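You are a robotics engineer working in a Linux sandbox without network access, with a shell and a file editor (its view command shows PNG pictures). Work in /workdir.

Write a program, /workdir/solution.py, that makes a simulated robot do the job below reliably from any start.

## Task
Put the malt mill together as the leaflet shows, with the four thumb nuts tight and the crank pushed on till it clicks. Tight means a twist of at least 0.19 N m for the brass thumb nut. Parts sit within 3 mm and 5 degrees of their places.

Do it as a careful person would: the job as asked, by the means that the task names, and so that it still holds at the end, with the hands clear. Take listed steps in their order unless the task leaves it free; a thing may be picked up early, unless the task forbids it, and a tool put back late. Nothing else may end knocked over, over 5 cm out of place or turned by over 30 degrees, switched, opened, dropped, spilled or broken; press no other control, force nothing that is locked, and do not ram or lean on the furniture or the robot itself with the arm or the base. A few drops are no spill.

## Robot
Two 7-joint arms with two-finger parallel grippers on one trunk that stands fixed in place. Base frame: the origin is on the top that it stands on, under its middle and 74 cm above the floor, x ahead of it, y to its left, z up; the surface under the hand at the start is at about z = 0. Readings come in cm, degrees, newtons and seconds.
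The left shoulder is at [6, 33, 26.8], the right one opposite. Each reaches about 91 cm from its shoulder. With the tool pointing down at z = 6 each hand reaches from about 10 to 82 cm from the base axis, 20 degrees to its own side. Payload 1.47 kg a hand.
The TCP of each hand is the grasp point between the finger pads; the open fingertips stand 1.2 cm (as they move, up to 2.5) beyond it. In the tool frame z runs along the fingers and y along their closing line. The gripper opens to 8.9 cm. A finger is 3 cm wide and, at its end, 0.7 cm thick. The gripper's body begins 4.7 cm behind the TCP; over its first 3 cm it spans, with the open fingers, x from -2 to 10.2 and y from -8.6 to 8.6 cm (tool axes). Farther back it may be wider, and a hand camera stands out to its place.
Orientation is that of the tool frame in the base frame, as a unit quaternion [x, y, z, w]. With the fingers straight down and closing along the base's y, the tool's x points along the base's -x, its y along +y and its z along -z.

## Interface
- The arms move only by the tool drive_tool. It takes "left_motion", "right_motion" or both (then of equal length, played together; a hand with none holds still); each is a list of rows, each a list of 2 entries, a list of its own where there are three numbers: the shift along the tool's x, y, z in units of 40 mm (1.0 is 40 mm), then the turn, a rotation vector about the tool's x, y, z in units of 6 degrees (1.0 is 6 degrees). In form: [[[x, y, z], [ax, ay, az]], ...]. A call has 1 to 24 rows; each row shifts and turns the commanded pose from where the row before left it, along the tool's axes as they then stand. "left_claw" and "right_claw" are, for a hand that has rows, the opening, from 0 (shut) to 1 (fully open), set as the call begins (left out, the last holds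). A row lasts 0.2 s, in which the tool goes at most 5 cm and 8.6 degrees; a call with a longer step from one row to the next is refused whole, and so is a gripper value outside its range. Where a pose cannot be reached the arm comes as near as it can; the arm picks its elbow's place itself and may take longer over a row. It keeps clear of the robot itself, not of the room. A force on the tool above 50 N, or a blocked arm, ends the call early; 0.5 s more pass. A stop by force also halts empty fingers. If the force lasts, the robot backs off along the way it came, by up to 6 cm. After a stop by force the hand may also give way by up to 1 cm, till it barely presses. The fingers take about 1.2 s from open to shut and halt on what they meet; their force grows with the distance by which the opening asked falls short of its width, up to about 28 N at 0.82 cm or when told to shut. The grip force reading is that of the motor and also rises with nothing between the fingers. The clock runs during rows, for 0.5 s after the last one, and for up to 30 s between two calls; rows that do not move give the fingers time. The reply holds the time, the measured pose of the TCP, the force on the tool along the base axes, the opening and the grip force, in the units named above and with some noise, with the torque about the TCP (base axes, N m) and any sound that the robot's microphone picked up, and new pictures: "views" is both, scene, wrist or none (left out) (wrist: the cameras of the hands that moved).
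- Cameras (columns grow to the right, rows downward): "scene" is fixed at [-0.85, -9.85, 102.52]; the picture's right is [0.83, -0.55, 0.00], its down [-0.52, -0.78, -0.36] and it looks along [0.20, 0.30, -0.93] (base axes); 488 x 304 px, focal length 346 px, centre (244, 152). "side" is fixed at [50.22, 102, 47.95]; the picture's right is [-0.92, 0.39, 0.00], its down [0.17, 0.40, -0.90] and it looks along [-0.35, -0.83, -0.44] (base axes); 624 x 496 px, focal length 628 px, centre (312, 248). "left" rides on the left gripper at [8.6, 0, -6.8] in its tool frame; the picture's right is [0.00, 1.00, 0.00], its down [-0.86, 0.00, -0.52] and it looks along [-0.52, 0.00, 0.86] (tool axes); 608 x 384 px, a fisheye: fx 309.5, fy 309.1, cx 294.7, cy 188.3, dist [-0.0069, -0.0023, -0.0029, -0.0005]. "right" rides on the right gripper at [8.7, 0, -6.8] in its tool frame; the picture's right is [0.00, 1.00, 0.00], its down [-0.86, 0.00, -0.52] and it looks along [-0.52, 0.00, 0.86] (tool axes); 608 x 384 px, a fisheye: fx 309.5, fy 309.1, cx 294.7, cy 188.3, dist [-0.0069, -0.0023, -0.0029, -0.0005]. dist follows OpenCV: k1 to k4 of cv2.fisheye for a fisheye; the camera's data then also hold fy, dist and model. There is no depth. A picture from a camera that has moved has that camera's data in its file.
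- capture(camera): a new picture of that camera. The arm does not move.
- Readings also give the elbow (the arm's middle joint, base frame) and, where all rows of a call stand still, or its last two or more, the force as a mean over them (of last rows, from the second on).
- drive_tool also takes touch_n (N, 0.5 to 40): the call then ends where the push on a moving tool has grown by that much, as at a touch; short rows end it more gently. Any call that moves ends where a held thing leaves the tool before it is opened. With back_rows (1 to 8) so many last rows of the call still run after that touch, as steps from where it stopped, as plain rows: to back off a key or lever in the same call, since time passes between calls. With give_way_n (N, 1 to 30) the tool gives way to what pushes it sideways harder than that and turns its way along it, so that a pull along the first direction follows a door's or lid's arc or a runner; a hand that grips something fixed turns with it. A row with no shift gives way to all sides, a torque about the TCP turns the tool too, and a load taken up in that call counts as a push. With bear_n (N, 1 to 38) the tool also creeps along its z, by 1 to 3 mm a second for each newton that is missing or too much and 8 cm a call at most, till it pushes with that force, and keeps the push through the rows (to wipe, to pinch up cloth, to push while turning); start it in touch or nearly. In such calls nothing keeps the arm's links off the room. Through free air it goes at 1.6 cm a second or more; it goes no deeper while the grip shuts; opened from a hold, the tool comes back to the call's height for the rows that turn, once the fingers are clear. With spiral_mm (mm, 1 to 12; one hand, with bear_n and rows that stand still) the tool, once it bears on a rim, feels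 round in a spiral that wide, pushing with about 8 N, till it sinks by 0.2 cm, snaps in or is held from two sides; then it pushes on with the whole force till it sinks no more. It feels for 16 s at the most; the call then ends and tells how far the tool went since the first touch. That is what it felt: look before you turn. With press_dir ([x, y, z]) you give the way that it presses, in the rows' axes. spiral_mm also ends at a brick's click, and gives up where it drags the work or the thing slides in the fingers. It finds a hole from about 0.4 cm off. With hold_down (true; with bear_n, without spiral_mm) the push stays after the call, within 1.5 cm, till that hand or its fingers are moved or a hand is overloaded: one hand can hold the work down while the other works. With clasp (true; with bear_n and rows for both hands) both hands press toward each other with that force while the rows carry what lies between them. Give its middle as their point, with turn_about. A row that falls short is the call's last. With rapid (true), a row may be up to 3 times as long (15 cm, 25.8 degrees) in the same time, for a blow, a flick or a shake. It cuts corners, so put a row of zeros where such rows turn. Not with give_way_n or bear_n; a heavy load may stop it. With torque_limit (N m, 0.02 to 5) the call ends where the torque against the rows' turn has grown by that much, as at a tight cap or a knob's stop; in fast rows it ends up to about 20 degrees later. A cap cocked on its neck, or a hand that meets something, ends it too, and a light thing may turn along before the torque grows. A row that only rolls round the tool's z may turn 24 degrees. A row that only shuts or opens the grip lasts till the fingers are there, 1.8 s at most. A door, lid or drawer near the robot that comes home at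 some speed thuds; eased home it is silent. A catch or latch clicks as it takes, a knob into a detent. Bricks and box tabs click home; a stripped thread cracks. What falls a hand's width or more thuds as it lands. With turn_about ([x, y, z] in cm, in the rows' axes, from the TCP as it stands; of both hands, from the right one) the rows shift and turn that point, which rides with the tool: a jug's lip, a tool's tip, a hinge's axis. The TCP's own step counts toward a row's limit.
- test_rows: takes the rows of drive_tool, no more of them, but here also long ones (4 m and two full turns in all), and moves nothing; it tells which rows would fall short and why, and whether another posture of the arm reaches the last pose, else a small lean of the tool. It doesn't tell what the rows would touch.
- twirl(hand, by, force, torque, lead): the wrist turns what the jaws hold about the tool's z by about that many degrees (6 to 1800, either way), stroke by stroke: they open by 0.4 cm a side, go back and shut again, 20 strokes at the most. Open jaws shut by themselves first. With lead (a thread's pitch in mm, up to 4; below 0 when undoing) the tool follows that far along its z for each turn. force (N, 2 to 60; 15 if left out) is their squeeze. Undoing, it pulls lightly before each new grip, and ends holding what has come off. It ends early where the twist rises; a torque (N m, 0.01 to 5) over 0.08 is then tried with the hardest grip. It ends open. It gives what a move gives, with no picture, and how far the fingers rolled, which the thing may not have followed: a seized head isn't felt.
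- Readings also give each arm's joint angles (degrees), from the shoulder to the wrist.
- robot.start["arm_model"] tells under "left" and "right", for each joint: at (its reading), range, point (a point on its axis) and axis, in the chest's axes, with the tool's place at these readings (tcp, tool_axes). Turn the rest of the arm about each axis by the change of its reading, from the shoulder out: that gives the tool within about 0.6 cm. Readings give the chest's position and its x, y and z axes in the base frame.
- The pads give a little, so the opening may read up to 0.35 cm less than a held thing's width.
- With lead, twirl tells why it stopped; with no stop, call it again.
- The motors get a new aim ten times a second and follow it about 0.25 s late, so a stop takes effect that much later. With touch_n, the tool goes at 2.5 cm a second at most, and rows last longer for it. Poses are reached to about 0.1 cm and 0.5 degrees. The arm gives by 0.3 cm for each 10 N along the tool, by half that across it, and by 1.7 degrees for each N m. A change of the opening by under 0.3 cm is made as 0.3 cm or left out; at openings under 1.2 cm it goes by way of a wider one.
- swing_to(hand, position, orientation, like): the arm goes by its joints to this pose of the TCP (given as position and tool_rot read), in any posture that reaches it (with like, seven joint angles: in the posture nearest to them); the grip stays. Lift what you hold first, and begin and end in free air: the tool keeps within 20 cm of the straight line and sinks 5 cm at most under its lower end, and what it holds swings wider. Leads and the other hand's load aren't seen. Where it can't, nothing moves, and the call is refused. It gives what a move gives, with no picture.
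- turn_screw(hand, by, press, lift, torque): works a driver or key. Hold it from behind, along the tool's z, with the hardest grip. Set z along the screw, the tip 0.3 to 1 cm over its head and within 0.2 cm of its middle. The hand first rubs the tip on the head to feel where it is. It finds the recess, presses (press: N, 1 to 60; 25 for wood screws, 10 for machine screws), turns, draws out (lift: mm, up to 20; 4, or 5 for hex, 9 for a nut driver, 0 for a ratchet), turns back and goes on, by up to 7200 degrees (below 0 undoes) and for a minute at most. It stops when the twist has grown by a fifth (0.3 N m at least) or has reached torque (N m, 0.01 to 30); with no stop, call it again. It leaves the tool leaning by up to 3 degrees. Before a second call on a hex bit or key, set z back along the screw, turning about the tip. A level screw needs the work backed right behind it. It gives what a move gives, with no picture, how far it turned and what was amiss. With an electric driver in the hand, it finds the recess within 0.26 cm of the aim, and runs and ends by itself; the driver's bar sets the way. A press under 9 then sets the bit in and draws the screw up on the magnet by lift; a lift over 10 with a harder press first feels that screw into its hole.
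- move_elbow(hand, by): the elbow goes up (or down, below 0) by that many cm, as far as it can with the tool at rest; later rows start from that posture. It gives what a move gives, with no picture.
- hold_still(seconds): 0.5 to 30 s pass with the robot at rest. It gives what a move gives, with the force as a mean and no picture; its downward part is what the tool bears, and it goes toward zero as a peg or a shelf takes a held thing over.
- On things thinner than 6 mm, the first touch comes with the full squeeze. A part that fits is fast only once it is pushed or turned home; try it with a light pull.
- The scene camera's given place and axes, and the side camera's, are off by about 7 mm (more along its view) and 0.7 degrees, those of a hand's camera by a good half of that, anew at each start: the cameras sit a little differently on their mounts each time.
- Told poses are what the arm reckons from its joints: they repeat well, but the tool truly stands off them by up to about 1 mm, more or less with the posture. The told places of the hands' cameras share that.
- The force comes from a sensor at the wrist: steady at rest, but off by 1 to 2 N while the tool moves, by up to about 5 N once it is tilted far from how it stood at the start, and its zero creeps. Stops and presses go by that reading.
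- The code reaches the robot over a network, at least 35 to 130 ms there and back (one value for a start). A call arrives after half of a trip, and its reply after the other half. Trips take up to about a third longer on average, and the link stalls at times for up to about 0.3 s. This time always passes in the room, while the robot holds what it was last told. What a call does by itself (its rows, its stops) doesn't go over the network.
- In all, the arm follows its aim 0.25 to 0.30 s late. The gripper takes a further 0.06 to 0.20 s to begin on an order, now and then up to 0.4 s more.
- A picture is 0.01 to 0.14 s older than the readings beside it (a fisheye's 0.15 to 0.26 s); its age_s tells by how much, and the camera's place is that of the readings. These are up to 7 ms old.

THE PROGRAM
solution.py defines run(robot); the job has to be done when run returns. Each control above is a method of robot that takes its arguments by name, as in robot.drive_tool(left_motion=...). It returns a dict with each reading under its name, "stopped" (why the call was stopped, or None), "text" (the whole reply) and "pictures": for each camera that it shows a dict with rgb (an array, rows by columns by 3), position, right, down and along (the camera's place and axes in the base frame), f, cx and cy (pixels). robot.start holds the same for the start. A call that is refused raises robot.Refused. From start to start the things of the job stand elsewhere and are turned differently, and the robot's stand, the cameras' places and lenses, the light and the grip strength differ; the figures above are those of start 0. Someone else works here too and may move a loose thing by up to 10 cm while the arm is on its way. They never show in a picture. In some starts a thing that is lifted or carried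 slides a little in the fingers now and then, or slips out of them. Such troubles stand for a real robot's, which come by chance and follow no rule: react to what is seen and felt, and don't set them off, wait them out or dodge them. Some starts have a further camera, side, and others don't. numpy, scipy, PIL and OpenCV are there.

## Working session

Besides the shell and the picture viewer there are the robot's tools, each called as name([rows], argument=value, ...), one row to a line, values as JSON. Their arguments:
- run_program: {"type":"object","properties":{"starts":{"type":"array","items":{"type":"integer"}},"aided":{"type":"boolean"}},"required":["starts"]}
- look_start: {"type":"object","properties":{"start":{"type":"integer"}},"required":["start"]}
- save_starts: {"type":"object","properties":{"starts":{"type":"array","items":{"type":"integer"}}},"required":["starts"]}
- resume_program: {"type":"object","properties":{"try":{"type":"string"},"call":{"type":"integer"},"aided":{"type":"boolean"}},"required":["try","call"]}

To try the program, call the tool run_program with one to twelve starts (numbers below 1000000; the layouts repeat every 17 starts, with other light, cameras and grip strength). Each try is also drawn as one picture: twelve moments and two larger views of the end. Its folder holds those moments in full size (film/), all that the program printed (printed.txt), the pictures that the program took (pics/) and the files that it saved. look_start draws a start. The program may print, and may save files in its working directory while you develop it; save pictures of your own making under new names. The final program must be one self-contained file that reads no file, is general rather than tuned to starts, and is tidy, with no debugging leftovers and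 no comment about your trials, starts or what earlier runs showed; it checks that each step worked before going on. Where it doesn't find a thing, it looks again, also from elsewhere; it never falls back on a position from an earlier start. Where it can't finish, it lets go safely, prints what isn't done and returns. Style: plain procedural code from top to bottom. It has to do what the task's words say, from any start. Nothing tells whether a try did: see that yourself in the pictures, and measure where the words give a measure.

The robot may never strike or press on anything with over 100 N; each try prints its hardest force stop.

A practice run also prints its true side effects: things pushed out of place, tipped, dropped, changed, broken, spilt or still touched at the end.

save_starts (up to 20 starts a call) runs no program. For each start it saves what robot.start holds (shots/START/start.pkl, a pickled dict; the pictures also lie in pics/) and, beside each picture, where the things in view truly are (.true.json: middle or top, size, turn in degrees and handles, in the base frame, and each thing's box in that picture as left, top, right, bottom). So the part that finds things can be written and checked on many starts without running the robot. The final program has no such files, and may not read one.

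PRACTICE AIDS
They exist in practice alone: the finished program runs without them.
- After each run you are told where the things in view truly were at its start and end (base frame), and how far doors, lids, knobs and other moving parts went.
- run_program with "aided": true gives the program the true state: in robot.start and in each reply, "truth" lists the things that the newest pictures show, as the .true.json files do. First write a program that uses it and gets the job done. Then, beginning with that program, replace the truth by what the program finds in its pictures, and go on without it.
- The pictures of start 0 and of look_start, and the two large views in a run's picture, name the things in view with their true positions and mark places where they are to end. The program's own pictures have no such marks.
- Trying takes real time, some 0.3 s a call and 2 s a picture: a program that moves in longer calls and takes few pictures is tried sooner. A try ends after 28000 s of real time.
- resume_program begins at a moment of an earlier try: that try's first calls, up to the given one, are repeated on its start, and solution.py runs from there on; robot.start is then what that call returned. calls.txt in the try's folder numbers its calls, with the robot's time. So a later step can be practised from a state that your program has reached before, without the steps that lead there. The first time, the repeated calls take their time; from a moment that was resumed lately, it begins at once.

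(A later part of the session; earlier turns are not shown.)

```bash
cd /workdir && cat src/c_arm.py src/d_motion.py
```

```text
# ---------------------------------------------------------------- the arms

SHOULDER = {'left': np.array([6, 33, 26.8]), 'right': np.array([6, -33, 26.8])}
JOINT_SIGN = {'left': np.array([-1.0, 1, -1, 1, -1, 1, -1]), 'right': np.ones(7)}
JOINT_OFFSET = np.array([[0, 0, 0], [0, 0, 0], [0, 0, 0], [5.25, 0, 29.3], [-7.75, 0, 34.25], [0, 0, 0], [-7.6, 0, 0]])
JOINT_LOW = np.array([-175.0, -116, -175, -3, -175, -95, -175])
JOINT_HIGH = np.array([175.0, 118, 175, 181, 175, 178, 175])
TOOL_LENGTH = 24.68
FULL_GAP = 8.88
PARK = {'left': np.array([-135.0, -10, 60, 105, 8, 85, 0]), 'right': np.array([15.0, -15, 0, 115, 0, 80, 0])}

# Balls that cover the right arm (the left one is its mirror image): link, x, y, z, radius.
ARM_BALLS = np.array(
    [[0, 0, 0, z, 4.9] for z in (-24, -20.5, -17, -13.5, -10, -6)]
    + [[0, 0, -0.5, 0, 5.4], [1, 0, 3.5, 0, 5.2], [1, 0, 7.5, 0, 5.5], [1, 0, 7.5, 5.5, 5.2], [1, 0, 7.5, 11, 5.4],
       [1, 0, 3.5, 11, 5], [1, 0, 0, 11, 5], [1, 0, 0, 16, 4.8], [2, 0.5, 0, 21, 4.8], [2, 3, 0, 26, 4.8],
       [2, 5.25, 0.5, 29.3, 5], [3, 0, -4, 0, 4.8], [3, 0, -7, 0, 5], [3, -4, -7, 4.5, 4.6], [3, -7.75, -7, 9, 5],
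       [3, -7.75, -3, 9, 4.6], [3, -7.75, 0, 9, 4.8], [3, -7.75, 0, 14, 4.6], [3, -7.75, 0, 19, 4.4],
       [4, 0, -3, -12, 3.8], [4, 0, -6.5, -7, 3.5], [4, 0, -6, 0, 4.4], [5, 0, -2, 0, 4], [5, 0, 2.5, 0, 4.4],
       [5, -4, 1, 0, 4.2], [5, -7.6, 0, -1, 4.6], [5, -7.6, 0, 3.5, 4.2]])
TRUNK = slice(0, 14)
WRIST = slice(25, None)


def forward(hand, q):
    """The origins and axes of the seven links and of the tool, for one posture or many."""
    q = np.asarray(q, float) * JOINT_SIGN[hand]
    R = np.broadcast_to(np.eye(3), q.shape[:-1] + (3, 3))
    p = np.broadcast_to(SHOULDER[hand], q.shape[:-1] + (3,))
    origins, axes = [], []
    for joint in range(7):
        p = p + R @ JOINT_OFFSET[joint]
        R = R @ rot(2 - joint % 2, q[..., joint])
        origins.append(p)
        axes.append(R)
    return np.stack(origins + [p + R[..., 2] * TOOL_LENGTH], -2), np.stack(axes + [R @ rot(2, 180)], -3)


def tool_at(hand, q):
    origins, axes = forward(hand, q)
    return pose(origins[7], axes[7])


def joint_room(q):
    return np.minimum(q - JOINT_LOW, JOINT_HIGH - q).min(-1)


def inverse(hand, T):
    """Postures with an unflipped wrist that reach a tool pose, in closed form for a sweep of wrist rolls."""
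    q7 = np.arange(-165.0, 166, 2)
    R6 = T[:3, :3] @ rot(2, 180 - q7)
    wrist = T[:3, 3] - R6 @ (JOINT_OFFSET[6] + (0, 0, TOOL_LENGTH)) - SHOULDER[hand]
    upper, fore = JOINT_OFFSET[3], JOINT_OFFSET[4]
    cosine = (norm(wrist) ** 2 - upper @ upper - fore @ fore) / (2 * norm(upper) * norm(fore))
    q4 = np.degrees(np.arctan2(upper[0], upper[2]) - np.arctan2(fore[0], fore[2]) + np.arccos(cosine.clip(-1, 1)))
    in_4, in_6 = rot(1, -q4) @ upper + fore, np.einsum('nji,nj->ni', R6, wrist)
    sine = -in_6[:, 1] / in_4[:, 0]
    real = (abs(cosine) < 0.97) & (abs(sine) < 1)
    q7, R6, q4, in_4, in_6, sine = [np.concatenate([v[real]] * 2) for v in (q7, R6, q4, in_4, in_6, sine)]
    q5 = np.arcsin(sine)
    q5[real.sum():] = np.pi - q5[real.sum():]
    q6 = np.degrees(np.arctan2(in_4[:, 0] * np.cos(q5), in_4[:, 2]) - np.arctan2(in_6[:, 0], in_6[:, 2]))
    q5 = np.degrees(q5)
    R3 = R6 @ rot(1, -q6) @ rot(2, -q5) @ rot(1, -q4)
    shoulder = np.degrees([np.arctan2(R3[:, 1, 2], R3[:, 0, 2]), np.arccos(R3[:, 2, 2].clip(-1, 1)),
                           np.arctan2(R3[:, 2, 1], -R3[:, 2, 0])])
    Q = np.stack([*shoulder, q4, q5, q6, q7], -1)
    Q = wrap(np.concatenate([Q, Q * (1, -1, 1, 1, 1, 1, 1) + (180, 0, 180, 0, 0, 0, 0)]) * JOINT_SIGN[hand])
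    return Q[(joint_room(Q) > 6) & (abs(Q[:, 4]) < 100) & (Q[:, 5] > -20)]


def follow(hand, q, goal):
    """The postures that the arm passes through on a straight move, or None if it cannot make it."""
    start = tool_at(hand, q)
    length, angle = apart(start, goal)
    count = int(max(length, angle / 4)) + 1
    path = [np.array(q, float)]
    for share in np.arange(1, count + 1) / count:
        aim, q = between(start, goal, share), path[-1]
        for _ in range(2):
            origins, axes = forward(hand, q)
            spin = axes[np.arange(7), :, 2 - np.arange(7) % 2] * JOINT_SIGN[hand][:, None]
            J = np.c_[np.cross(spin, origins[7] - origins[:7]) / 100, spin].T
            error = np.r_[(aim[:3, 3] - origins[7]) / 100, Rotation.from_matrix(aim[:3, :3] @ axes[7].T).as_rotvec()]
            q = q + np.degrees(J.T @ np.linalg.solve(J @ J.T + 1e-5 * np.eye(6), error))
        if joint_room(q) < min(3, joint_room(path[0])) or abs(q - path[-1]).max() > 12:
            return None
        path.append(q)
    return np.array(path) if apart(tool_at(hand, path[-1]), goal)[0] < 0.2 else None


def fingertip(gap):
    """How far the fingertips stand beyond the TCP."""
    return np.sqrt(5.5 ** 2 - (gap / 2 - 0.9) ** 2) - 3.0


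def gripper_balls(gap):
    """Balls (x, y, z, radius) that cover the gripper, in the tool frame."""
    g, tip = gap / 2, fingertip(gap)
    finger = ([[x, g + 0.35, tip - 0.35, 0.35] for x in (-1.2, -0.4, 0.4, 1.2)]
              + [[x, g + 0.62, tip - back, 0.62] for x in (-0.9, 0, 0.9) for back in (1.6, 2.6, 3.6)]
              + [[x, g + 0.9, tip - 4.7, 1.0] for x in (-0.6, 0.6)]
              + [[0, g + 2.5, tip - 5.9, 0.9], [0, g + 3.9, tip - 7.1, 0.9]])
    flank = [[-1.1, 4.2, -5.8, 1.2], [1.9, 4.2, -5.8, 1.2], [0.3, 2.8, -7.3, 2.8], [0.3, 2.8, -10, 3], [0, 1.8, -13, 3.7],
             [-4.3, 1.2, -10.2, 2.3], [0, 3.9, -16.5, 1.3]]
    side = np.array(finger + flank)
    return np.concatenate([side, side * (1, -1, 1, 1),
                           [[0.3, 0, -7.3, 2.8], [0, 0, -17, 4.0], [8.9, 0, -8.4, 2.1], [5.5, 0, -11.2, 1.2]]])


def robot_balls(hand, Q, tool_balls):
    """The centres (posture, ball, xyz) and the radii of the balls of an arm and its tool."""
    origins, axes = forward(hand, np.atleast_2d(Q))
    link = np.r_[ARM_BALLS[:, 0].astype(int), np.full(len(tool_balls), 7)]
    balls = np.concatenate([ARM_BALLS[:, 1:] * (1, JOINT_SIGN[hand][0], 1, 1), tool_balls])
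    return origins[:, link] + np.einsum('nbij,bj->nbi', axes[:, link], balls[:, :3]), balls[:, 3]


def ball_gap(a, radii_a, b, radii_b):
    """The least gap between two sets of balls, for each posture."""
    square = (a * a).sum(-1)[..., None] + (b * b).sum(-1)[..., None, :] - 2 * a @ np.swapaxes(b, -1, -2)
    return (np.sqrt(np.maximum(square, 0)) - radii_a[:, None] - radii_b).min((-1, -2))


# ---------------------------------------------------------------- readings and free space

def call(job, control, **arguments):
    """Use one of the robot's controls and keep its readings."""
    reply = getattr(job['robot'], control)(**arguments)
    if 'left_position' in reply:
        job['now'] = reply
    return reply


def tool(job, hand):
    now = job['now']
    return pose(now[hand + '_position'], Rotation.from_quat(now[hand + '_tool_rot']).as_matrix())


def joints(job, hand):
    return np.array(job['now'][hand + '_joint angles'])


def gap_of(job, hand):
    return job['now'][hand + '_finger_gap']


def force_on(job, hand):
    return np.array(job['now'][hand + '_contact_force'])


def pose_of(part):
    return part['on']['pose'] @ part['seat'] if part.get('on') else part['pose']


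def solids_of(part):
    return moved(pose_of(part), SHAPES[part['kind']]['solids'])


def obstacles(job, but=()):
    """The solids of the room and of all parts that lie in a known place."""
    return np.concatenate([job['room']] + [solids_of(part) for part in job['parts']
                                           if not part.get('hand') and not part.get('lost') and not any(part is other for other in but)])


def held_by(job, hand):
    return next((part for part in job['parts'] if part.get('hand') == hand), None)


def load_balls(kind, in_hand):
    balls = SHAPES[kind]['balls']
    return np.c_[carry(in_hand, balls[:, :3]), balls[:, 3]]


def tool_balls(job, hand):
    """The balls of a gripper as it stands and of what it holds."""
    balls, part = gripper_balls(gap_of(job, hand)), held_by(job, hand)
    return np.concatenate([balls, load_balls(part['kind'], part['in hand'])]) if part else balls


def room_around(solids, centres, radii):
    """The least distance of balls from the solids and the table, for each posture."""
    distance = np.minimum(distance_to(solids, centres).min(-1), centres[..., 2] + 0.3)
    return (distance - radii).min(-1)


def arm_room(job, hand, Q, balls, other_q=None):
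    """How far an arm's links keep from the room, and the arm with its tool from the robot's own guard zone."""
    other = OTHER[hand]
    centres, radii = robot_balls(hand, Q, balls)
    others, other_radii = robot_balls(other, joints(job, other) if other_q is None else other_q, tool_balls(job, other))
    links = slice(6, len(ARM_BALLS))
    return np.min([room_around(obstacles(job), centres[:, links], radii[links]),
                   ball_gap(centres[:, 6:], radii[6:], others, other_radii) - 1.3,
                   ball_gap(centres[:, WRIST], radii[WRIST], centres[:, TRUNK], radii[TRUNK]) - 1.3], 0)


def awkwardness(hand, Q):
    """A cost that prefers a high elbow, a straight wrist and joints far from their limits."""
    origins, _ = forward(hand, Q)
    return (0.5 * (56 - origins[:, 3, 2]) + 0.03 * abs(Q[:, 4]) + 0.05 * np.maximum(abs(Q[:, 2]) - 80, 0)
            + 0.4 * np.maximum(25 - joint_room(Q), 0) + 0.3 * np.maximum(50 - Q[:, 3], 0) + 0.2 * np.maximum(15 - abs(Q[:, 5]), 0))


def best_posture(job, hand, poses, balls, other_q=None, need=1.0):
    """The posture at the first pose from which the arm passes best through the others, and its cost."""
    Q = inverse(hand, poses[0])
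    if not len(Q):
        return None, np.inf
    room = arm_room(job, hand, Q, balls, other_q)
    cost = awkwardness(hand, Q) + 0.015 * abs(Q - joints(job, hand)).sum(1) + 2 * np.maximum(4 - room, 0)
    cost[room < need] = np.inf
    for _ in range(6):
        k = np.argmin(cost)
        if np.isinf(cost[k]):
            break
        path = Q[k][None]
        for goal in poses[1:]:
            leg = follow(hand, path[-1], goal)
            if leg is None:
                break
            path = np.concatenate([path, leg[1:]])
        else:
            least = arm_room(job, hand, path, balls, other_q).min()
            if least >= need:
                return Q[k], cost[k] + awkwardness(hand, path[-1:])[0] + 2 * max(4 - least, 0)
        cost[abs(Q - Q[k]).max(1) < 25] = np.inf
    return None, np.inf


# ---------------------------------------------------------------- moving

def find_path(job, hand, goal, margin):
    """Postures between which the arm can swing to the goal and keep this margin from everything, or None."""
    start, balls, solids = joints(job, hand), tool_balls(job, hand), obstacles(job)
    ends = np.array([start, goal])

    def rooms(Q):
        centres, radii = robot_balls(hand, Q, balls)
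        return np.array([room_around(solids, centres[:, len(ARM_BALLS):], radii[len(ARM_BALLS):]), arm_room(job, hand, Q, balls)])

    at_ends = rooms(ends)
    at_ends = at_ends - 0.25 * abs(at_ends) - 0.05

    def free(a, b):
        Q = np.linspace(a, b, int(abs(b - a).max() / 2) + 2)
        need = (at_ends[:, None] + 0.05 * norm(Q[:, None] - ends)).min(-1).clip(None, [[max(margin, 1.5)], [margin]])
        return all((rooms(Q[some]) >= need[:, some]).all() for some in (slice(1, None, 6), slice(None)))

    if free(start, goal):
        return [goal]
    for rise in (6, 12, 20):
        lifted = [follow(hand, q, shift(z=rise) @ tool_at(hand, q)) for q in ends]
        a, b = [q if path is None else path[-1] for q, path in zip(ends, lifted)]
        for path in ([start, a, goal], [start, b, goal], [start, a, b, goal]):
            if all(free(*leg) for leg in zip(path, path[1:])):
                return path[1:]
    trees, random = [[[start]], [[goal]]], np.random.default_rng(int(job['now']['t']))
    for attempt in range(int(1200 / margin)):
        sample = start + (goal - start) * random.random(7) + random.normal(0, 15 + attempt * margin / 15, 7)
        if joint_room(sample) < 10 or tool_at(hand, sample)[2, 2] > -0.3:
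            continue
        grown = []
        for tree in trees:
            branch = min(tree, key=lambda path: norm(path[-1] - sample))
            for q in (sample, branch[-1] + 25 * unit(sample - branch[-1])):
                if joint_room(q) > 5 and free(branch[-1], q):
                    tree.append(branch + [q])
                    grown += [tree[-1]] if q is sample else []
                    break
        if len(grown) == 2:
            rest, path = grown[0] + grown[1][-2::-1], []
            while len(rest) > 1:
                rest = rest[next(k for k in range(len(rest) - 1, 0, -1) if k == 1 or free(rest[0], rest[k])):]
                path.append(rest[0])
            return path
    return None


def swing(job, hand, start, goal):
    """Go straight through joint space. Where the robot will not do that in one swing, go in halves, and glide the shortest."""
    track = forward(hand, np.linspace(start, goal, 12))[0][:, 7]
    bulge, sag = norm(track - np.linspace(track[0], track[-1], 12)).max(), track[[0, -1], 2].min() - track[:, 2].min()
    T = tool_at(hand, goal)
    if bulge < 12 and sag < 1.5:
        try:
            return not call(job, 'swing_to', hand=hand, position=T[:3, 3].tolist(), like=goal.tolist(),
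                            orientation=Rotation.from_matrix(T[:3, :3]).as_quat().tolist())['stopped']
        except job['robot'].Refused:
            if abs(goal - start).max() < 20:
                return follow(hand, joints(job, hand), T) is not None and glide(job, hand, T)
    return swing(job, hand, start, (start + goal) / 2) and swing(job, hand, (start + goal) / 2, goal)


def travel(job, hand, goal):
    path = find_path(job, hand, goal, 3.0) or find_path(job, hand, goal, 1.8) or find_path(job, hand, goal, 0.8)
    if not path:
        raise Stuck(f'no free way for the {hand} arm')
    for q in path:
        if not swing(job, hand, joints(job, hand), q):
            raise Stuck(f'the {hand} arm was stopped on its way')


def motion(hand, rows):
    """Rows of (shift in cm, turn in degrees) along the tool's axes, as the robot takes them."""
    return {hand + '_motion': [[(v[:3] / 4).tolist(), (v[3:] / 6).tolist()] for v in rows]}


def drive(job, hand, rows, **options):
    return call(job, 'drive_tool', **motion(hand, rows), **options)


def rows_to(job, hand, goal, step):
    start = tool(job, hand)
    length, angle = apart(start, goal)
    count = int(max(length / step, angle / 6)) + 1
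    poses = [between(start, goal, k / count) for k in range(count + 1)]
    return [untwist(inv(a) @ b) for a, b in zip(poses, poses[1:])]


def can_reach(job, hand, goal):
    return 'fall short' not in call(job, 'test_rows', **motion(hand, rows_to(job, hand, goal, 2.0)[:24]))['text']


def glide(job, hand, goal, step=2.0, **options):
    """Move the tool along a straight line; tells whether it got there without being stopped."""
    rows = rows_to(job, hand, goal, step)
    for k in range(0, len(rows), 24):
        reply = drive(job, hand, rows[k:k + 24], **options)
        if reply['stopped'] or 'out of reach' in reply['text']:
            return False
    return True


def set_gap(job, hand, gap):
    drive(job, hand, [np.zeros(6)], **{hand + '_claw': float(np.clip(gap / FULL_GAP, 0, 1))})
    return gap_of(job, hand)


def park(job, hand):
    if abs(joints(job, hand) - PARK[hand]).max() > 12:
        travel(job, hand, PARK[hand])


def tool_room(solids, poses, balls):
    """The least distance of a tool from the solids and the table at these poses."""
    return room_around(solids, np.array([carry(T, balls[:, :3]) for T in poses]), balls[:, 3]).min()


def go_to_any(job, hand, choices):
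    """Swing the tool to the handiest of several (pose, penalty) choices in free air."""
    balls, solids = tool_balls(job, hand), obstacles(job)
    reachable = [(*best_posture(job, hand, [T], balls), penalty) for T, penalty in choices if tool_room(solids, [T], balls) > 2]
    reachable = [choice for choice in reachable if choice[0] is not None]
    if not reachable:
        raise Stuck(f'out of reach of the {hand} arm')
    travel(job, hand, min(reachable, key=lambda choice: choice[1] + choice[2])[0])
```

```bash
cd /workdir && cat src/e_sight.py
```

```text
# ---------------------------------------------------------------- fitting the parts to pictures

MOUNT = shift(8.65, 0, -6.8) @ turn(1, -31.1) @ turn(2, 90)
BINS = 8


def new_view(picture, hand, T, gap):
    """A wrist picture with the tool pose and finger gap at which it was taken."""
    image = cv2.GaussianBlur(np.sqrt(picture['rgb'].astype(np.float32) + 8), (0, 0), 0.6)
    slope = norm(image[:, 2:] - image[:, :-2]) / 2
    return {'picture': picture, 'image': image, 'grain': float(np.percentile(slope, 30)) + 0.005, 'hand': hand, 'tool': T, 'gap': gap}


def look(job, hand):
    reply = drive(job, hand, [np.zeros(6)], views='wrist')
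    return new_view(reply['pictures'][hand], hand, tool(job, hand), gap_of(job, hand))


def camera_of(job, view):
    return view['tool'] @ job['mount'][view['hand']]


def project(job, view, points):
    """Pixel positions of points in the base frame."""
    lens, seen = view['picture'], carry(inv(camera_of(job, view)), points)
    radius = np.hypot(seen[..., 0], seen[..., 1]) + 1e-9
    angle = np.arctan2(radius, seen[..., 2])
    bent = np.where(angle < 1.25, angle * np.polyval([*lens['dist'][::-1], 1], angle ** 2), 9) / radius
    return np.stack([lens['cx'] + lens['f'] * bent * seen[..., 0], lens['cy'] + lens['fy'] * bent * seen[..., 1]], -1)


def in_picture(view, pixels, margin=4):
    rows, columns = view['image'].shape[:2]
    return (abs(pixels - (columns / 2, rows / 2)) < (columns / 2 - margin, rows / 2 - margin)).all(-1)


def sample(image, pixels):
    return cv2.remap(image, pixels.astype(np.float32), None, cv2.INTER_LINEAR, borderMode=cv2.BORDER_REPLICATE)


def finger_solids(gap):
    g, tip = gap / 2, fingertip(gap)
    profiles = [[(0, 0.1), (0.85, 0.1), (0.85, -1.2), (0, -1.2)], [(0, -0.9), (1.4, -0.9), (1.4, -4.2), (0, -4.2)],
                [(-0.3, -3.9), (1.7, -3.9), (4.8, -6.9), (4.8, -12), (-0.9, -12)]]
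    return np.array([hull([(x, s * (g + y), tip + z) for x in both(1.6) for y, z in profile]) for profile in profiles for s in SIDES])


def place_in(view, part):
    """Where a part is when a picture is taken."""
    if part.get('on'):
        return place_in(view, part['on']) @ part['seat']
    return view['tool'] @ part['in hand'] if part.get('hand') == view['hand'] else part['pose']


def screens(job, view):
    """All that can stand between a camera and what it looks at."""
    columns = [rod((6, y, 0), (6, y, 32), 4.9) for y in (-33, 33)]
    return np.concatenate([moved(view['tool'], finger_solids(view['gap'])), columns, ROOM[3:]]
                          + [moved(place_in(view, part), SHAPES[part['kind']]['solids']) for part in job['parts']
                             if part.get('hand') in (None, view['hand']) and not part.get('lost')])


def outline(job, view, part, solids):
    """The visible edge points of a part and of what is mounted on it, their pixels and their normals in the picture."""
    members = [part] + [other for other in job['parts'] if other.get('on') is part]
    edges = np.concatenate([moved_edges(place_in(view, member), SHAPES[member['kind']]['edges']) for member in members])
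    eye = camera_of(job, view)[:3, 3]
    across = np.cross(edges[:, 3:6], unit(edges[:, :3] - eye))
    points = edges[:, :3] + edges[:, 6:] * unit(across)
    pixels = project(job, view, points)
    keep = in_picture(view, pixels) & (norm(across) > 0.3)
    keep[keep] = ~hidden(solids, eye, points[keep])
    tangent = unit(project(job, view, points[keep] + 0.01 * edges[keep, 3:6]) - pixels[keep])
    return points[keep], pixels[keep], tangent[:, ::-1] * (1, -1)


def edges_near(view, pixels, normals, reach):
    """Along each normal, the offsets of the picture's edges and how clear each is (0 to 1)."""
    steps = np.arange(-reach - 2, reach + 3.0)
    line_of = pixels[:, None] + steps[:, None] * normals[:, None]
    tangent = (normals[:, ::-1] * (-1, 1))[:, None]
    before, middle, after = [sample(view['image'], line_of + k * tangent) for k in (-1.3, 0, 1.3)]
    profile = (before + middle + after) / 3
    slope = norm(profile[:, 2:] - profile[:, :-2]) / 2
    aslant = norm(after - before)[:, 2:-2] / 2.6
    left, peak, right = slope[:, :-2], slope[:, 1:-1], slope[:, 2:]
    strongest = cv2.dilate(slope, np.ones((1, 7), np.uint8))[:, 1:-1]
    real = (peak > left) & (peak >= right) & (peak > 0.35 * strongest) & (peak > 1.3 * aslant)
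    offsets = steps[2:-2] + np.where(real, 0.5 * (right - left) / np.maximum(2 * peak - left - right, 1e-6), 0)
    return offsets, real * peak ** 2 / (peak ** 2 + (3 * view['grain']) ** 2)


def lever(T, points, pull):
    """How far points move along the given pulls for each component of a twist of the pose T."""
    local = pull @ T[:3, :3]
    return np.c_[local, np.radians(np.cross(carry(inv(T), points), local))]


def pivot_of(part):
    """The frame in which a part's pose is unsure: its own, or the finger pads' while it is held."""
    return inv(part['in hand']) @ shift(z=1.7) if part.get('hand') else np.eye(4)


def refine(job, views, loose, mount_spread=None, blurs=(3.0, 1.8, 1.1, 0.8)):
    """Fit poses to the pictures. loose lists (part, spread), the spread being how unsure each component of its twist is."""
    unknowns = [(part, 'in hand' if part.get('hand') else 'pose', pivot_of(part), spread) for part, spread in loose]
    if mount_spread is not None:
        unknowns += [(job['mount'], hand, np.eye(4), mount_spread) for hand in HANDS]
    priors = [holder[key] for holder, key, _, _ in unknowns]
    stiffness = np.concatenate([unknown[3] for unknown in unknowns]).astype(float) ** -2
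    strain = np.zeros(len(stiffness))
    for blur in blurs:
        found = []
        for view in views:
            solids = screens(job, view)
            for k, (part, _) in enumerate(loose):
                points, pixels, normals = outline(job, view, part, solids)
                if len(points) < 8:
                    continue
                pull = ((project(job, view, points[:, None] + 0.01 * np.eye(3)) - pixels[:, None]) * normals[:, None]).sum(-1) / 0.01
                J = np.zeros((len(points), len(unknowns), 6))
                J[:, k] = lever(place_in(view, part) @ unknowns[k][2], points, pull)
                if mount_spread is not None:
                    J[:, len(loose) + HANDS.index(view['hand'])] = -lever(camera_of(job, view), points, pull)
                found.append((J.reshape(len(points), -1), *edges_near(view, pixels, normals, int(2.5 * blur) + 2)))
        if not found:
            return
        J, offsets, clear = [np.concatenate(column) for column in zip(*found)]
        step = np.zeros(len(strain))
        for _ in range(5):
            likely = clear * np.exp(-0.5 * ((offsets - (J @ step)[:, None]) / blur) ** 2)
            total = likely.sum(1) + 1e-9
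            weighted = J.T * total / (total + 0.3) / (1.5 * blur) ** 2
            step = np.linalg.solve(weighted @ J + np.diag(stiffness), weighted @ ((likely * offsets).sum(1) / total) - stiffness * strain)
        strain += step
        for (holder, key, pivot, _), prior, change in zip(unknowns, priors, strain.reshape(-1, 6)):
            holder[key] = prior @ pivot @ twist(change) @ inv(pivot)


def match(job, view, part, blur=1.0):
    """How well a part's visible edges agree with a picture (0 to 1), and how many were tried."""
    _, pixels, normals = outline(job, view, part, screens(job, view))
    if len(pixels) < 8:
        return 0.0, 0
    offsets, clear = edges_near(view, pixels, normals, int(3 * blur) + 1)
    return (clear * np.exp(-0.5 * (offsets / blur) ** 2)).max(1).mean(), len(pixels)


def edge_maps(image, grain):
    """For each of BINS directions of the normal, measured from the first axis, how clear an edge each pixel is."""
    down, across = np.gradient(image, axis=(0, 1))
    dd, da, aa = (down * down).sum(-1), (down * across).sum(-1), (across * across).sum(-1)
    angles = np.arange(BINS) * np.pi / BINS
    slopes = [np.sqrt(np.maximum(dd * c * c + 2 * da * c * s + aa * s * s, 0)) for c, s in zip(np.cos(angles), np.sin(angles))]
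    return [(np.maximum(slopes[k] - slopes[k - BINS // 2], 0) / (slopes[k] + 4 * grain)).astype(np.float32) for k in range(BINS)]


def combinations(*ranges):
    return np.stack(np.meshgrid(*ranges), -1).reshape(-1, len(ranges)).astype(float)


def edge_scores(job, view, outlines, normals):
    """Roughly how well each of many outlines, all with about these normals, lies on the edges of a picture."""
    if 'edges' not in view:
        view['edges'] = np.array([cv2.GaussianBlur(cv2.dilate(layer, np.ones((3, 3))), (0, 0), 1.5) for layer in edge_maps(view['image'], view['grain'])])
    pixels = project(job, view, outlines).round().astype(int)
    inside, bins = in_picture(view, pixels), np.round(np.arctan2(*normals.T) * BINS / np.pi).astype(int) % BINS
    return (view['edges'][bins, pixels[..., 1] * inside, pixels[..., 0] * inside] * inside).sum(1) / max(len(bins), 1)


def search(job, view, part, spread, twists):
    """Fit a part to a picture from where it is thought to be and from the likeliest of many twists; gives the match."""
    key, pivot = 'in hand' if part.get('hand') else 'pose', pivot_of(part)
    prior, origin = part[key], place_in(view, part) @ pivot
    points, _, normals = outline(job, view, part, screens(job, view))
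    starts = [np.zeros(6)]
    if len(points) >= 8:
        scores = []
        for some in np.array_split(twists, len(twists) // 1000 + 1):
            turned = carry(inv(origin), points) @ Rotation.from_rotvec(-some[:, 3:], degrees=True).as_matrix()
            scores.append(edge_scores(job, view, carry(origin, turned + some[:, None, :3]), normals))
        scores = np.concatenate(scores)
        for _ in range(4):
            starts.append(twists[scores.argmax()])
            scores[norm((twists - starts[-1]) / (0.35, 0.35, 0.35, 7, 7, 7)) < 1] = 0
    fits = []
    for start in starts:
        part[key] = prior @ pivot @ twist(start) @ inv(pivot)
        refine(job, [view], [(part, spread)])
        score, count = match(job, view, part)
        fits.append(((score - 0.3 - 0.03 * start.any()) * count, score, part[key]))
    _, score, part[key] = max(fits, key=lambda fit: fit[0])
    return score
```

```bash
cd /workdir && cat src/f_find.py
```

```text
# ---------------------------------------------------------------- finding the parts
# Pictures are mapped onto a level grid at the height of a part's top. There the part is a flat
# pattern of edges and colours, which is tried at every place and yaw.

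CELL = 0.25
TABLE = np.array([[-12.0, -34.0], [66.0, 72.0]])


def spots(xs, ys, colour):
    return [(x, y, colour) for x in xs for y in ys]


def pattern(height, period, edges, colours):
    """The top height, the yaw after which the pattern repeats, and its edges and coloured spots."""
    return {'height': height, 'period': period, 'edges': np.concatenate(edges), 'colours': colours}


def flat(*corners):
    return np.concatenate([line((*a, 0), (*b, 0), step=0.7) for a, b in zip(corners, corners[1:])])


BEAM_OUTLINE = [rectangle(both(0.8), both(6.2), 0, 0.7)] + [ring((0, s * STUD_Y, 0), 2, 0.36, 4) for s in SIDES]
BEAM_SPOTS = ((-0.3, 0.3), (-5.7, -3.9, -2.7, 0, 2.7, 3.9, 5.7))
PATTERNS = {
    'leaflet': pattern(0, 360, [flat((0, -21), (0, 21))] + [flat((0, 21 * s), (1.5, 21 * s)) for s in SIDES],
                       spots([1], range(-20, 21, 2), 'paper') + spots([-1], range(-20, 21, 2), 'mat')
                       + spots([0.3, 0.6, 0.9], (-23, -22, 22, 23), 'mat')),
    'frame': pattern(PLATE_TOP, 180, [rectangle(both(0.8, s * PLATE_X), both(6.2), 0, 0.7) for s in SIDES],
                     spots((-6, 6), range(-4, 5), 'grey') + spots((-3, 0, 3), (-2, 0, 2), 'wood')),
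    'cradle': pattern(2.3, 180, [rectangle(both(0.5, s * 5.9), both(6), 0, 0.7) for s in SIDES],
                      spots((-5.9, 5.9), (-5, -2, -1, 0, 1, 2, 5), 'wood') + spots((-3, 0, 3), [0], 'wood') + spots((-8, 8), (-1, 1), 'mat')),
    'drive': pattern(2.2, 360, [rectangle(both(5), both(1.5), 0, 0.7), rectangle((-8.8, -5), both(0.5), 0, 0.7),
                                rectangle((5, SHAFT_END), both(0.5), 0, 0.5)],
                     spots((-8, -3, 3, 9.3, 9.6, 9.9, 10.2, 10.5, 10.8), [0], 'grey')),
    'idler': pattern(2.2, 180, [rectangle(both(5), both(1.5), 0, 0.7)] + [rectangle(both(1.9, 6.9 * s), both(0.5), 0, 0.7) for s in SIDES],
                     spots((-8, -3, 0, 3, 8), [0], 'grey') + spots((-10.2, 10.2), [0], 'mat')),
    'hopper': pattern(10, 180, [rectangle(both(8.4), both(6.3), 0, 0.7)], spots((-6, -3, 0, 3, 6), (-4.5, 4.5), 'grey')),
    'crank': pattern(1.3, 360, [rectangle((0, 2.4), both(1.2), 0, 0.5), flat((1.6, 1.2), (1.6, 8.4)), flat((2.3, 1.2), (2.3, 6.2)),
                                rectangle((2.3, 9.2), both(1.2, CRANK_THROW), 0, 0.7)],
                     spots((3, 4.4, 5.8, 7.2, 8.6), (6.9, 7.9), 'red') + spots((0.6, 1.8), (-0.5, 0.5), 'black') + spots([2], (2, 3.5, 5), 'black')),
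    'block': pattern(2.2, 180, BEAM_OUTLINE, spots(*BEAM_SPOTS, 'brass')),
    'bar': pattern(1.6, 180, BEAM_OUTLINE, spots(*BEAM_SPOTS, 'black') + spots((-3.5, 3.5), (-4, 0, 4), 'mat')),
    'nut': pattern(1.7, 1, [ring((0, 0, 0), 2, 1.27, 20), ring((0, 0, 0), 2, 0.31, 4)],
                   spots((-0.6, 0.6), (-0.6, 0.6), 'brass') + spots((-0.85, 0.85), [0], 'brass') + spots((-2, 2), (-2, 2), 'mat')),
}


def ramp(value, low, high):
    return np.clip((value - low) / (high - low), 0, 1)


def grid(area, height, cell):
    xs, ys = [np.arange(low + cell / 2, high, cell) for low, high in area.T]
    return np.stack([*np.meshgrid(xs, ys, indexing='ij'), np.full((len(xs), len(ys)), height)], -1)


def tints(image):
    """Logarithmic warmth, redness and brightness of the square roots of RGB values."""
    red, green, blue = np.moveaxis(2 * np.log(image), -1, 0)
    return np.stack([red - blue, red - green, green], -1)


def mat_tints(job, view):
    """The tints of the mat: the commonest bluish colour on the table."""
    pixels = project(job, view, grid(np.array([[0, -34], [50, 58]]), 0, 1.0))
    seen = tints(sample(view['image'], pixels)[in_picture(view, pixels)])
    seen = seen[seen[:, 2] > np.percentile(seen[:, 2], 20)]
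    return np.median(seen[seen[:, 0] <= np.percentile(seen[:, 0], 45)], 0)


def colours_of(job, view, image):
    warm, red, bright = np.moveaxis(tints(image) - mat_tints(job, view), -1, 0)
    plain, dark = 1 - ramp(red, 0.65, 0.9), ramp(-bright, 0.25, 0.6) * (1 - ramp(warm, 0.55, 0.75))
    sheen = ramp(warm, 0.1, 0.17) * (1 - ramp(warm, 0.28, 0.4)) * (1 - ramp(bright, 0.45, 0.7))
    return {'mat': (1 - ramp(warm, 0.1, 0.22)) * ramp(bright, -1.1, -0.7), 'red': ramp(red, 0.6, 0.9),
            'brass': np.maximum(ramp(warm, 0.6, 0.95), ramp(warm, 0.2, 0.35) * ramp(bright, 0.45, 0.7)) * plain,
            'wood': ramp(warm, 0.45, 0.65) * plain, 'black': np.maximum(dark, sheen),
            'grey': ramp(warm, 0.08, 0.18) * (1 - ramp(warm, 0.45, 0.6)), 'paper': ramp(warm, 0.15, 0.28) * ramp(bright, 0, 0.2)}


def level_maps(job, views, area, height):
    """Edge and colour maps of a level, averaged over the pictures in which each cell is in sight."""
    points, sums, count = grid(area, height, CELL), {}, 0
    coarse = points[2::4, 2::4]
    for view in views:
        pixels = project(job, view, points)
        eye = camera_of(job, view)[:3, 3]
        clear = ~hidden(screens(job, view), eye, coarse.reshape(-1, 3) - (0, 0, 0.2)).reshape(coarse.shape[:2])
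        weight = in_picture(view, pixels) * cv2.resize(clear.astype(np.float32), points.shape[1::-1])
        weight = (weight * ((eye[2] - height) / norm(points - eye)) ** 3).astype(np.float32)
        image = sample(view['image'], pixels)
        for name, layer in [*enumerate(edge_maps(image, view['grain'])), *colours_of(job, view, image).items()]:
            sums[name] = sums.get(name, 0) + weight * layer
        count = count + weight
    return {name: (layer / (count + 0.05)).astype(np.float32) for name, layer in sums.items()}


def candidates(job, views, kind, count):
    """The poses on the mat at which a kind of part fits the pictures best."""
    plan = PATTERNS[kind]
    pad = int(norm(plan['edges'][:, :2]).max() / CELL) + 12
    maps = level_maps(job, views, TABLE + np.array([[-1], [1]]) * pad * CELL, plan['height'])
    rows, columns = np.array(maps[0].shape) - 2 * pad

    def mean_of(points, names):
        cells = np.round(points / CELL).astype(int) + pad
        return sum(maps[name][r:r + rows, c:c + columns] for (r, c), name in zip(cells, names)) / len(names)

    yaws = np.arange(-12, 12.1, 1) if kind == 'leaflet' else np.arange(0, plan['period'], 3)
    best, best_yaw = np.zeros((rows, columns)), np.zeros((rows, columns))
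    for yaw in yaws:
        R = rot(2, yaw)[:2, :2]
        normals = np.degrees(np.arctan2(plan['edges'][:, 4], plan['edges'][:, 3])) + yaw + 90
        edges = mean_of(plan['edges'][:, :2] @ R.T, np.round(normals * BINS / 180).astype(int) % BINS)
        colours = mean_of(np.array([spot[:2] for spot in plan['colours']]) @ R.T, [spot[2] for spot in plan['colours']])
        score = edges * (colours + 0.1)
        best_yaw[score > best] = yaw
        best = np.maximum(best, score)
    found = []
    for _ in range(count):
        r, c = np.unravel_index(best.argmax(), best.shape)
        found.append((best[r, c], shift(*(TABLE[0] + (np.array([r, c]) + 0.5) * CELL), plan['height'] if kind in ROLLERS else SHAPES[kind]['rest']) @ turn(2, best_yaw[r, c])))
        best[max(r - 7, 0):r + 8, max(c - 7, 0):c + 8] = 0
    return found


LYING, DROPPED = (0.5, 0.5, 0.04, 0.15, 0.15, 3), (0.5, 0.5, 0.25, 2, 2, 4)


def belief(job, views, part):
    """How well a part matches the pictures that show it, the near ones counting most."""
    scores, counts = np.array([match(job, view, part) for view in views]).T
    weights = counts / np.array([norm(camera_of(job, view)[:3, 3] - place_in(view, part)[:3, 3]) for view in views]) ** 2
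    return scores @ weights / (weights.sum() + 1e-9)


def overlaps(job, part):
    """Whether a part would lie inside something else."""
    balls = SHAPES[part['kind']]['balls']
    others = [solids_of(other) for other in job['parts'] if other is not part and not other.get('lost') and not other.get('hand')]
    return (distance_to(np.concatenate([ROOM[3:]] + others), carry(part['pose'], balls[:, :3])) < 0.4 * balls[:, 3:]).any()


def find(job, views, kind):
    """Look for the lost parts of a kind in these pictures."""
    missing = [part for part in job['parts'] if part['kind'] == kind and part.get('lost')]
    rated, trial = [], missing[0]
    last_seen = trial['pose']
    found = [(score, T) for score, T in candidates(job, views, kind, 40) if not overlaps(job, {'kind': kind, 'pose': T})]
    for score, T in found[:3 + 4 * len(missing)]:
        if score > max(0.15, 0.4 * found[0][0]):
            trial.update(pose=T, lost=False)
            refine(job, views, [(trial, (0.5, 0.5, 0.5, 1, 1, 3) if kind in ROLLERS else LYING)], blurs=(2.5, 1.5, 1.0))
            rated.append((score, belief(job, views, trial), trial['pose']))
    trial.update(pose=last_seen, lost=True)
    for score, fit, T in sorted(rated, key=lambda rating: -rating[0] * rating[1]):
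        if missing and fit > (0.3 if kind in FIXTURES else 0.5) and not overlaps(job, {'kind': kind, 'pose': T}):
            missing.pop(0).update(pose=T, lost=False)


def exposure(job, views, part):
    """The share of a part's outline that nothing else hides in these pictures."""
    seen = sum(len(outline(job, view, part, screens(job, view))[0]) for view in views)
    return seen / (1 + sum(len(outline(job, view, part, solids_of(part))[0]) for view in views))


def identify(job, views, part, area):
    """Look for a part in an area, whichever way up it lies; gives the match, and leaves the part in its likeliest pose."""
    name = part['name']
    fits = [(0, name, part['pose'])]
    for kind in [name] + [kind for kind in FALLEN if FALLEN[kind][0] == name]:
        mark = SHAPES[kind]['balls'][-1, :3]
        height = mark[2] + SHAPES[kind]['rest']
        spots = grid(area, height, CELL)[level_maps(job, views, area, height)[PATTERNS[name]['colours'][0][2]] > 0.4]
        spots = np.random.default_rng(0).permutation(spots[spots[:, 1] < job['mat end'] + 3])[:1500]
        if not len(spots):
            continue
        middle, rated = np.median(spots, 0), []
        for yaw in range(0, 1 if kind in ('nut', 'overturned nut') else 360, 10 if name == 'nut' else 5):
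            part.update(kind=kind, pose=shift(*middle) @ turn(2, yaw) @ shift(*-mark))
            scores = 0
            for view in views:
                points, _, normals = outline(job, view, part, solids_of(part))
                some = slice(None, None, len(points) // 120 + 1)
                scores = scores + edge_scores(job, view, points[some] + (spots - middle)[:, None], normals[some])
            rated.append((scores.max(), yaw, shift(*spots[scores.argmax()] - middle) @ part['pose']))
        while rated:
            _, best_yaw, T = max(rated)
            part.update(pose=T, lost=False)
            refine(job, views, [(part, DROPPED)])
            credit = ramp(exposure(job, views, part), 0.2, 0.6) * (not overlaps(job, part))
            fits.append((credit * belief(job, views, part), kind, part['pose']))
            part['lost'] = True
            rated = [rating for rating in rated if abs(wrap(rating[1] - best_yaw)) > 60]
    score, part['kind'], part['pose'] = max(fits, key=lambda fit: fit[0])
    return score


def label_side(job, views, frame):
    """Which long face of the base bears the red label: below zero for -y, above for +y, zero if no picture tells."""
    xs = np.repeat(np.arange(-7.75, 8, 0.5), 4)
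    vote = 0
    for view, side in itertools.product(views, SIDES):
        points = carry(frame['pose'], np.c_[xs, np.full(len(xs), 7.55 * side), np.resize((0.5, 0.8, 1.1, 1.4), len(xs))])
        eye, pixels = camera_of(job, view)[:3, 3], project(job, view, points)
        seen = in_picture(view, pixels) & ~hidden(screens(job, view), eye, points)
        middle, flanks = seen & (abs(xs) < 3.6), seen & (abs(xs) > 4.8)
        sight = eye - points.mean(0)
        pixels_per_cm = side * unit(sight) @ frame['pose'][:3, 1] * view['picture']['f'] / norm(sight)
        if middle.sum() > 30 and flanks.sum() > 15 and pixels_per_cm > 0.8 and match(job, view, frame)[0] > 0.5:
            redness = tints(sample(view['image'], pixels[None]))[0] @ (-1, 2, 0)
            vote += side * pixels_per_cm * np.sign(np.median(redness[middle]) - np.median(redness[flanks]) - 0.09)
    return vote


def mat_end(job, views):
    """The y at which the mat ends and the neighbouring work place begins."""
    area = np.array([[0.0, 52], [56, 72]])
    share = np.percentile(level_maps(job, views, area, 0)['mat'], 75, axis=0)
    return area[0, 1] + CELL * (share > 0.5).sum()


# ---------------------------------------------------------------- looking around

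OVERVIEW = {'right': [((30, -10, 0), (180, 135, 225)), ((12, 8, 0), (90, 45, 135)), ((42, 8, 0), (0, -45, 45))],
            'left': [((32, 30, 0), (180, 225, 135)), ((38, 48, 0), (270, 315, 0)), ((14, 50, 0), (270, 225, 315))]}
SEARCH_SPOTS = combinations((10, 26, 42), np.arange(-24, 57, 16))
SHOVES = combinations(np.arange(-11, 11.1, 0.5), np.arange(-11, 11.1, 0.5), [0], [0], [0], np.arange(-40, 41, 4))

# Where things may stand before they have been seen.
UNSEEN = np.array([box((-5, 99), (-28, 199), (0, 16)),
                   hull([(x, y, z) for x, z in ((42, 0), (55, 28), (70, 28), (70, 0)) for y in (-15, 56)])])


def pictures_of(job, hand, aims, distances, tilts=(20, 5)):
    """Pictures from above of those (target, yaws) aims that an arm can reach; the first distance and tilt are preferred."""
    park(job, OTHER[hand])
    views = []
    for target, yaws in aims:
        choices = [(shift(*target) @ turn(2, yaw) @ turn(1, tilt) @ DOWN @ shift(*-carry(MOUNT, (0, -0.15 * distance, distance))),
                    0.3 * abs(tilt - tilts[0]) + abs(distance - distances[0])) for yaw in yaws for tilt in tilts for distance in distances]
        try:
            go_to_any(job, hand, choices)
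        except Stuck:
            continue
        views.append(look(job, hand))
    return views


def pictures_of_frame(job, hand, tilts):
    """Pictures of the frame from both of its long sides."""
    T = job['frame']['pose']
    aims = [(carry(T, (0, 4 * side, 6)), yaw_of(T) - 90 * side + np.array([0, -30, 30])) for side in SIDES]
    return pictures_of(job, hand, aims, (27, 33), tilts)


def lost_parts(job):
    return [part for part in job['parts'] if part.get('lost') and part['kind'] not in FIXTURES]


def pictures_of_spot(job, spot, sides, distances, tilts):
    """Pictures of a spot from these sides, each taken by the handier arm that can take it."""
    views = []
    for side in sides:
        for hand in sorted(HANDS, key=lambda hand: abs(norm(SHOULDER[hand][:2] - spot[:2]) - 35)):
            taken = pictures_of(job, hand, [(spot, side + np.arange(0, 180, 45))], distances, tilts)
            views += taken
            if taken:
                break
    return views


def seek(job):
    """Look for lost parts: twice where the first was last seen, then outwards over the whole mat."""
    if not lost_parts(job):
        return
    last, frame = lost_parts(job)[0]['pose'][:2, 3], job['frame']
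    for k, spot in enumerate([last, last, *sorted(SEARCH_SPOTS, key=lambda spot: norm(spot - last))]):
        for view, part in itertools.product(pictures_of_spot(job, np.r_[spot, 0], [180 * k], (34, 42), (20, 5)), lost_parts(job)):
            before = part['pose']
            if part is frame:
                frame['lost'] = False
                frame['lost'] = search(job, view, frame, LYING, SHOVES) < 0.55
            elif identify(job, [view], part, spot + np.array([[-16], [16]])) > 0.45:
                middle = carry(part['pose'], SHAPES[part['kind']]['balls'][:, :3].mean(0))
                part['lost'] = False
                close = pictures_of_spot(job, middle, (0, 180), (30, 36) if part['name'] == 'hopper' else (21, 27, 33), (-10, 0, 15))
                part['lost'] = True
                reach = 3 if part['name'] == 'nut' else 12
                part['lost'] = identify(job, close or [view], part, middle[:2] + np.array([[-reach], [reach]])) < 0.58
            if part['lost']:
                part.update(kind=part['name'], pose=before)
        if not lost_parts(job):
            return


def survey(job):
    """Find all parts and the frame's label side, and learn how the hand cameras sit on their mounts."""
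    frame = job['frame']
    views = pictures_of(job, 'right', OVERVIEW['right'], [44]) + pictures_of(job, 'left', OVERVIEW['left'], [44])
    if not views:
        raise Stuck('the arms cannot look at the mat')
    job['mount'] = {hand: MOUNT for hand in HANDS}
    frame.update(pose=candidates(job, views, 'frame', 1)[0][1], lost=False)
    views += pictures_of_frame(job, 'left', (0, 10)) + pictures_of_frame(job, 'right', (0, 10))
    refine(job, views, [(frame, LYING)], (0.3, 0.3, 0.3, 0.4, 0.4, 0.4), blurs=(5, 4, 3, 2, 1.2))
    if belief(job, views, frame) < 0.5:
        frame['lost'] = True
        raise Stuck('the frame is not clearly seen')
    for kind in dict.fromkeys(part['kind'] for part in job['parts'] if part.get('lost')):
        find(job, views, kind)
    found = [part for part in job['parts'] if not part.get('lost')]
    refine(job, views, [(part, LYING) for part in found if part['kind'] not in FIXTURES], (0.2, 0.2, 0.2, 0.3, 0.3, 0.3), blurs=(1.5, 1, 0.8))
    vote = label_side(job, views, frame)
    for hand in HANDS:
        vote = vote or label_side(job, pictures_of_frame(job, hand, (-15, -5)), frame)
    if not vote:
        raise Stuck("the frame's label is not seen")
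    frame['pose'] = frame['pose'] @ turn(2, 180 * (vote > 0))
    job['mat end'] = mat_end(job, views)
    leaflet_found = any(part['kind'] == 'leaflet' for part in found)
    job['room'] = np.array([*ROOM, box((-99, 99), (job['mat end'] + 3, 199), (0, 10.5)), *UNSEEN[1 + leaflet_found:]])
    seek(job)
```

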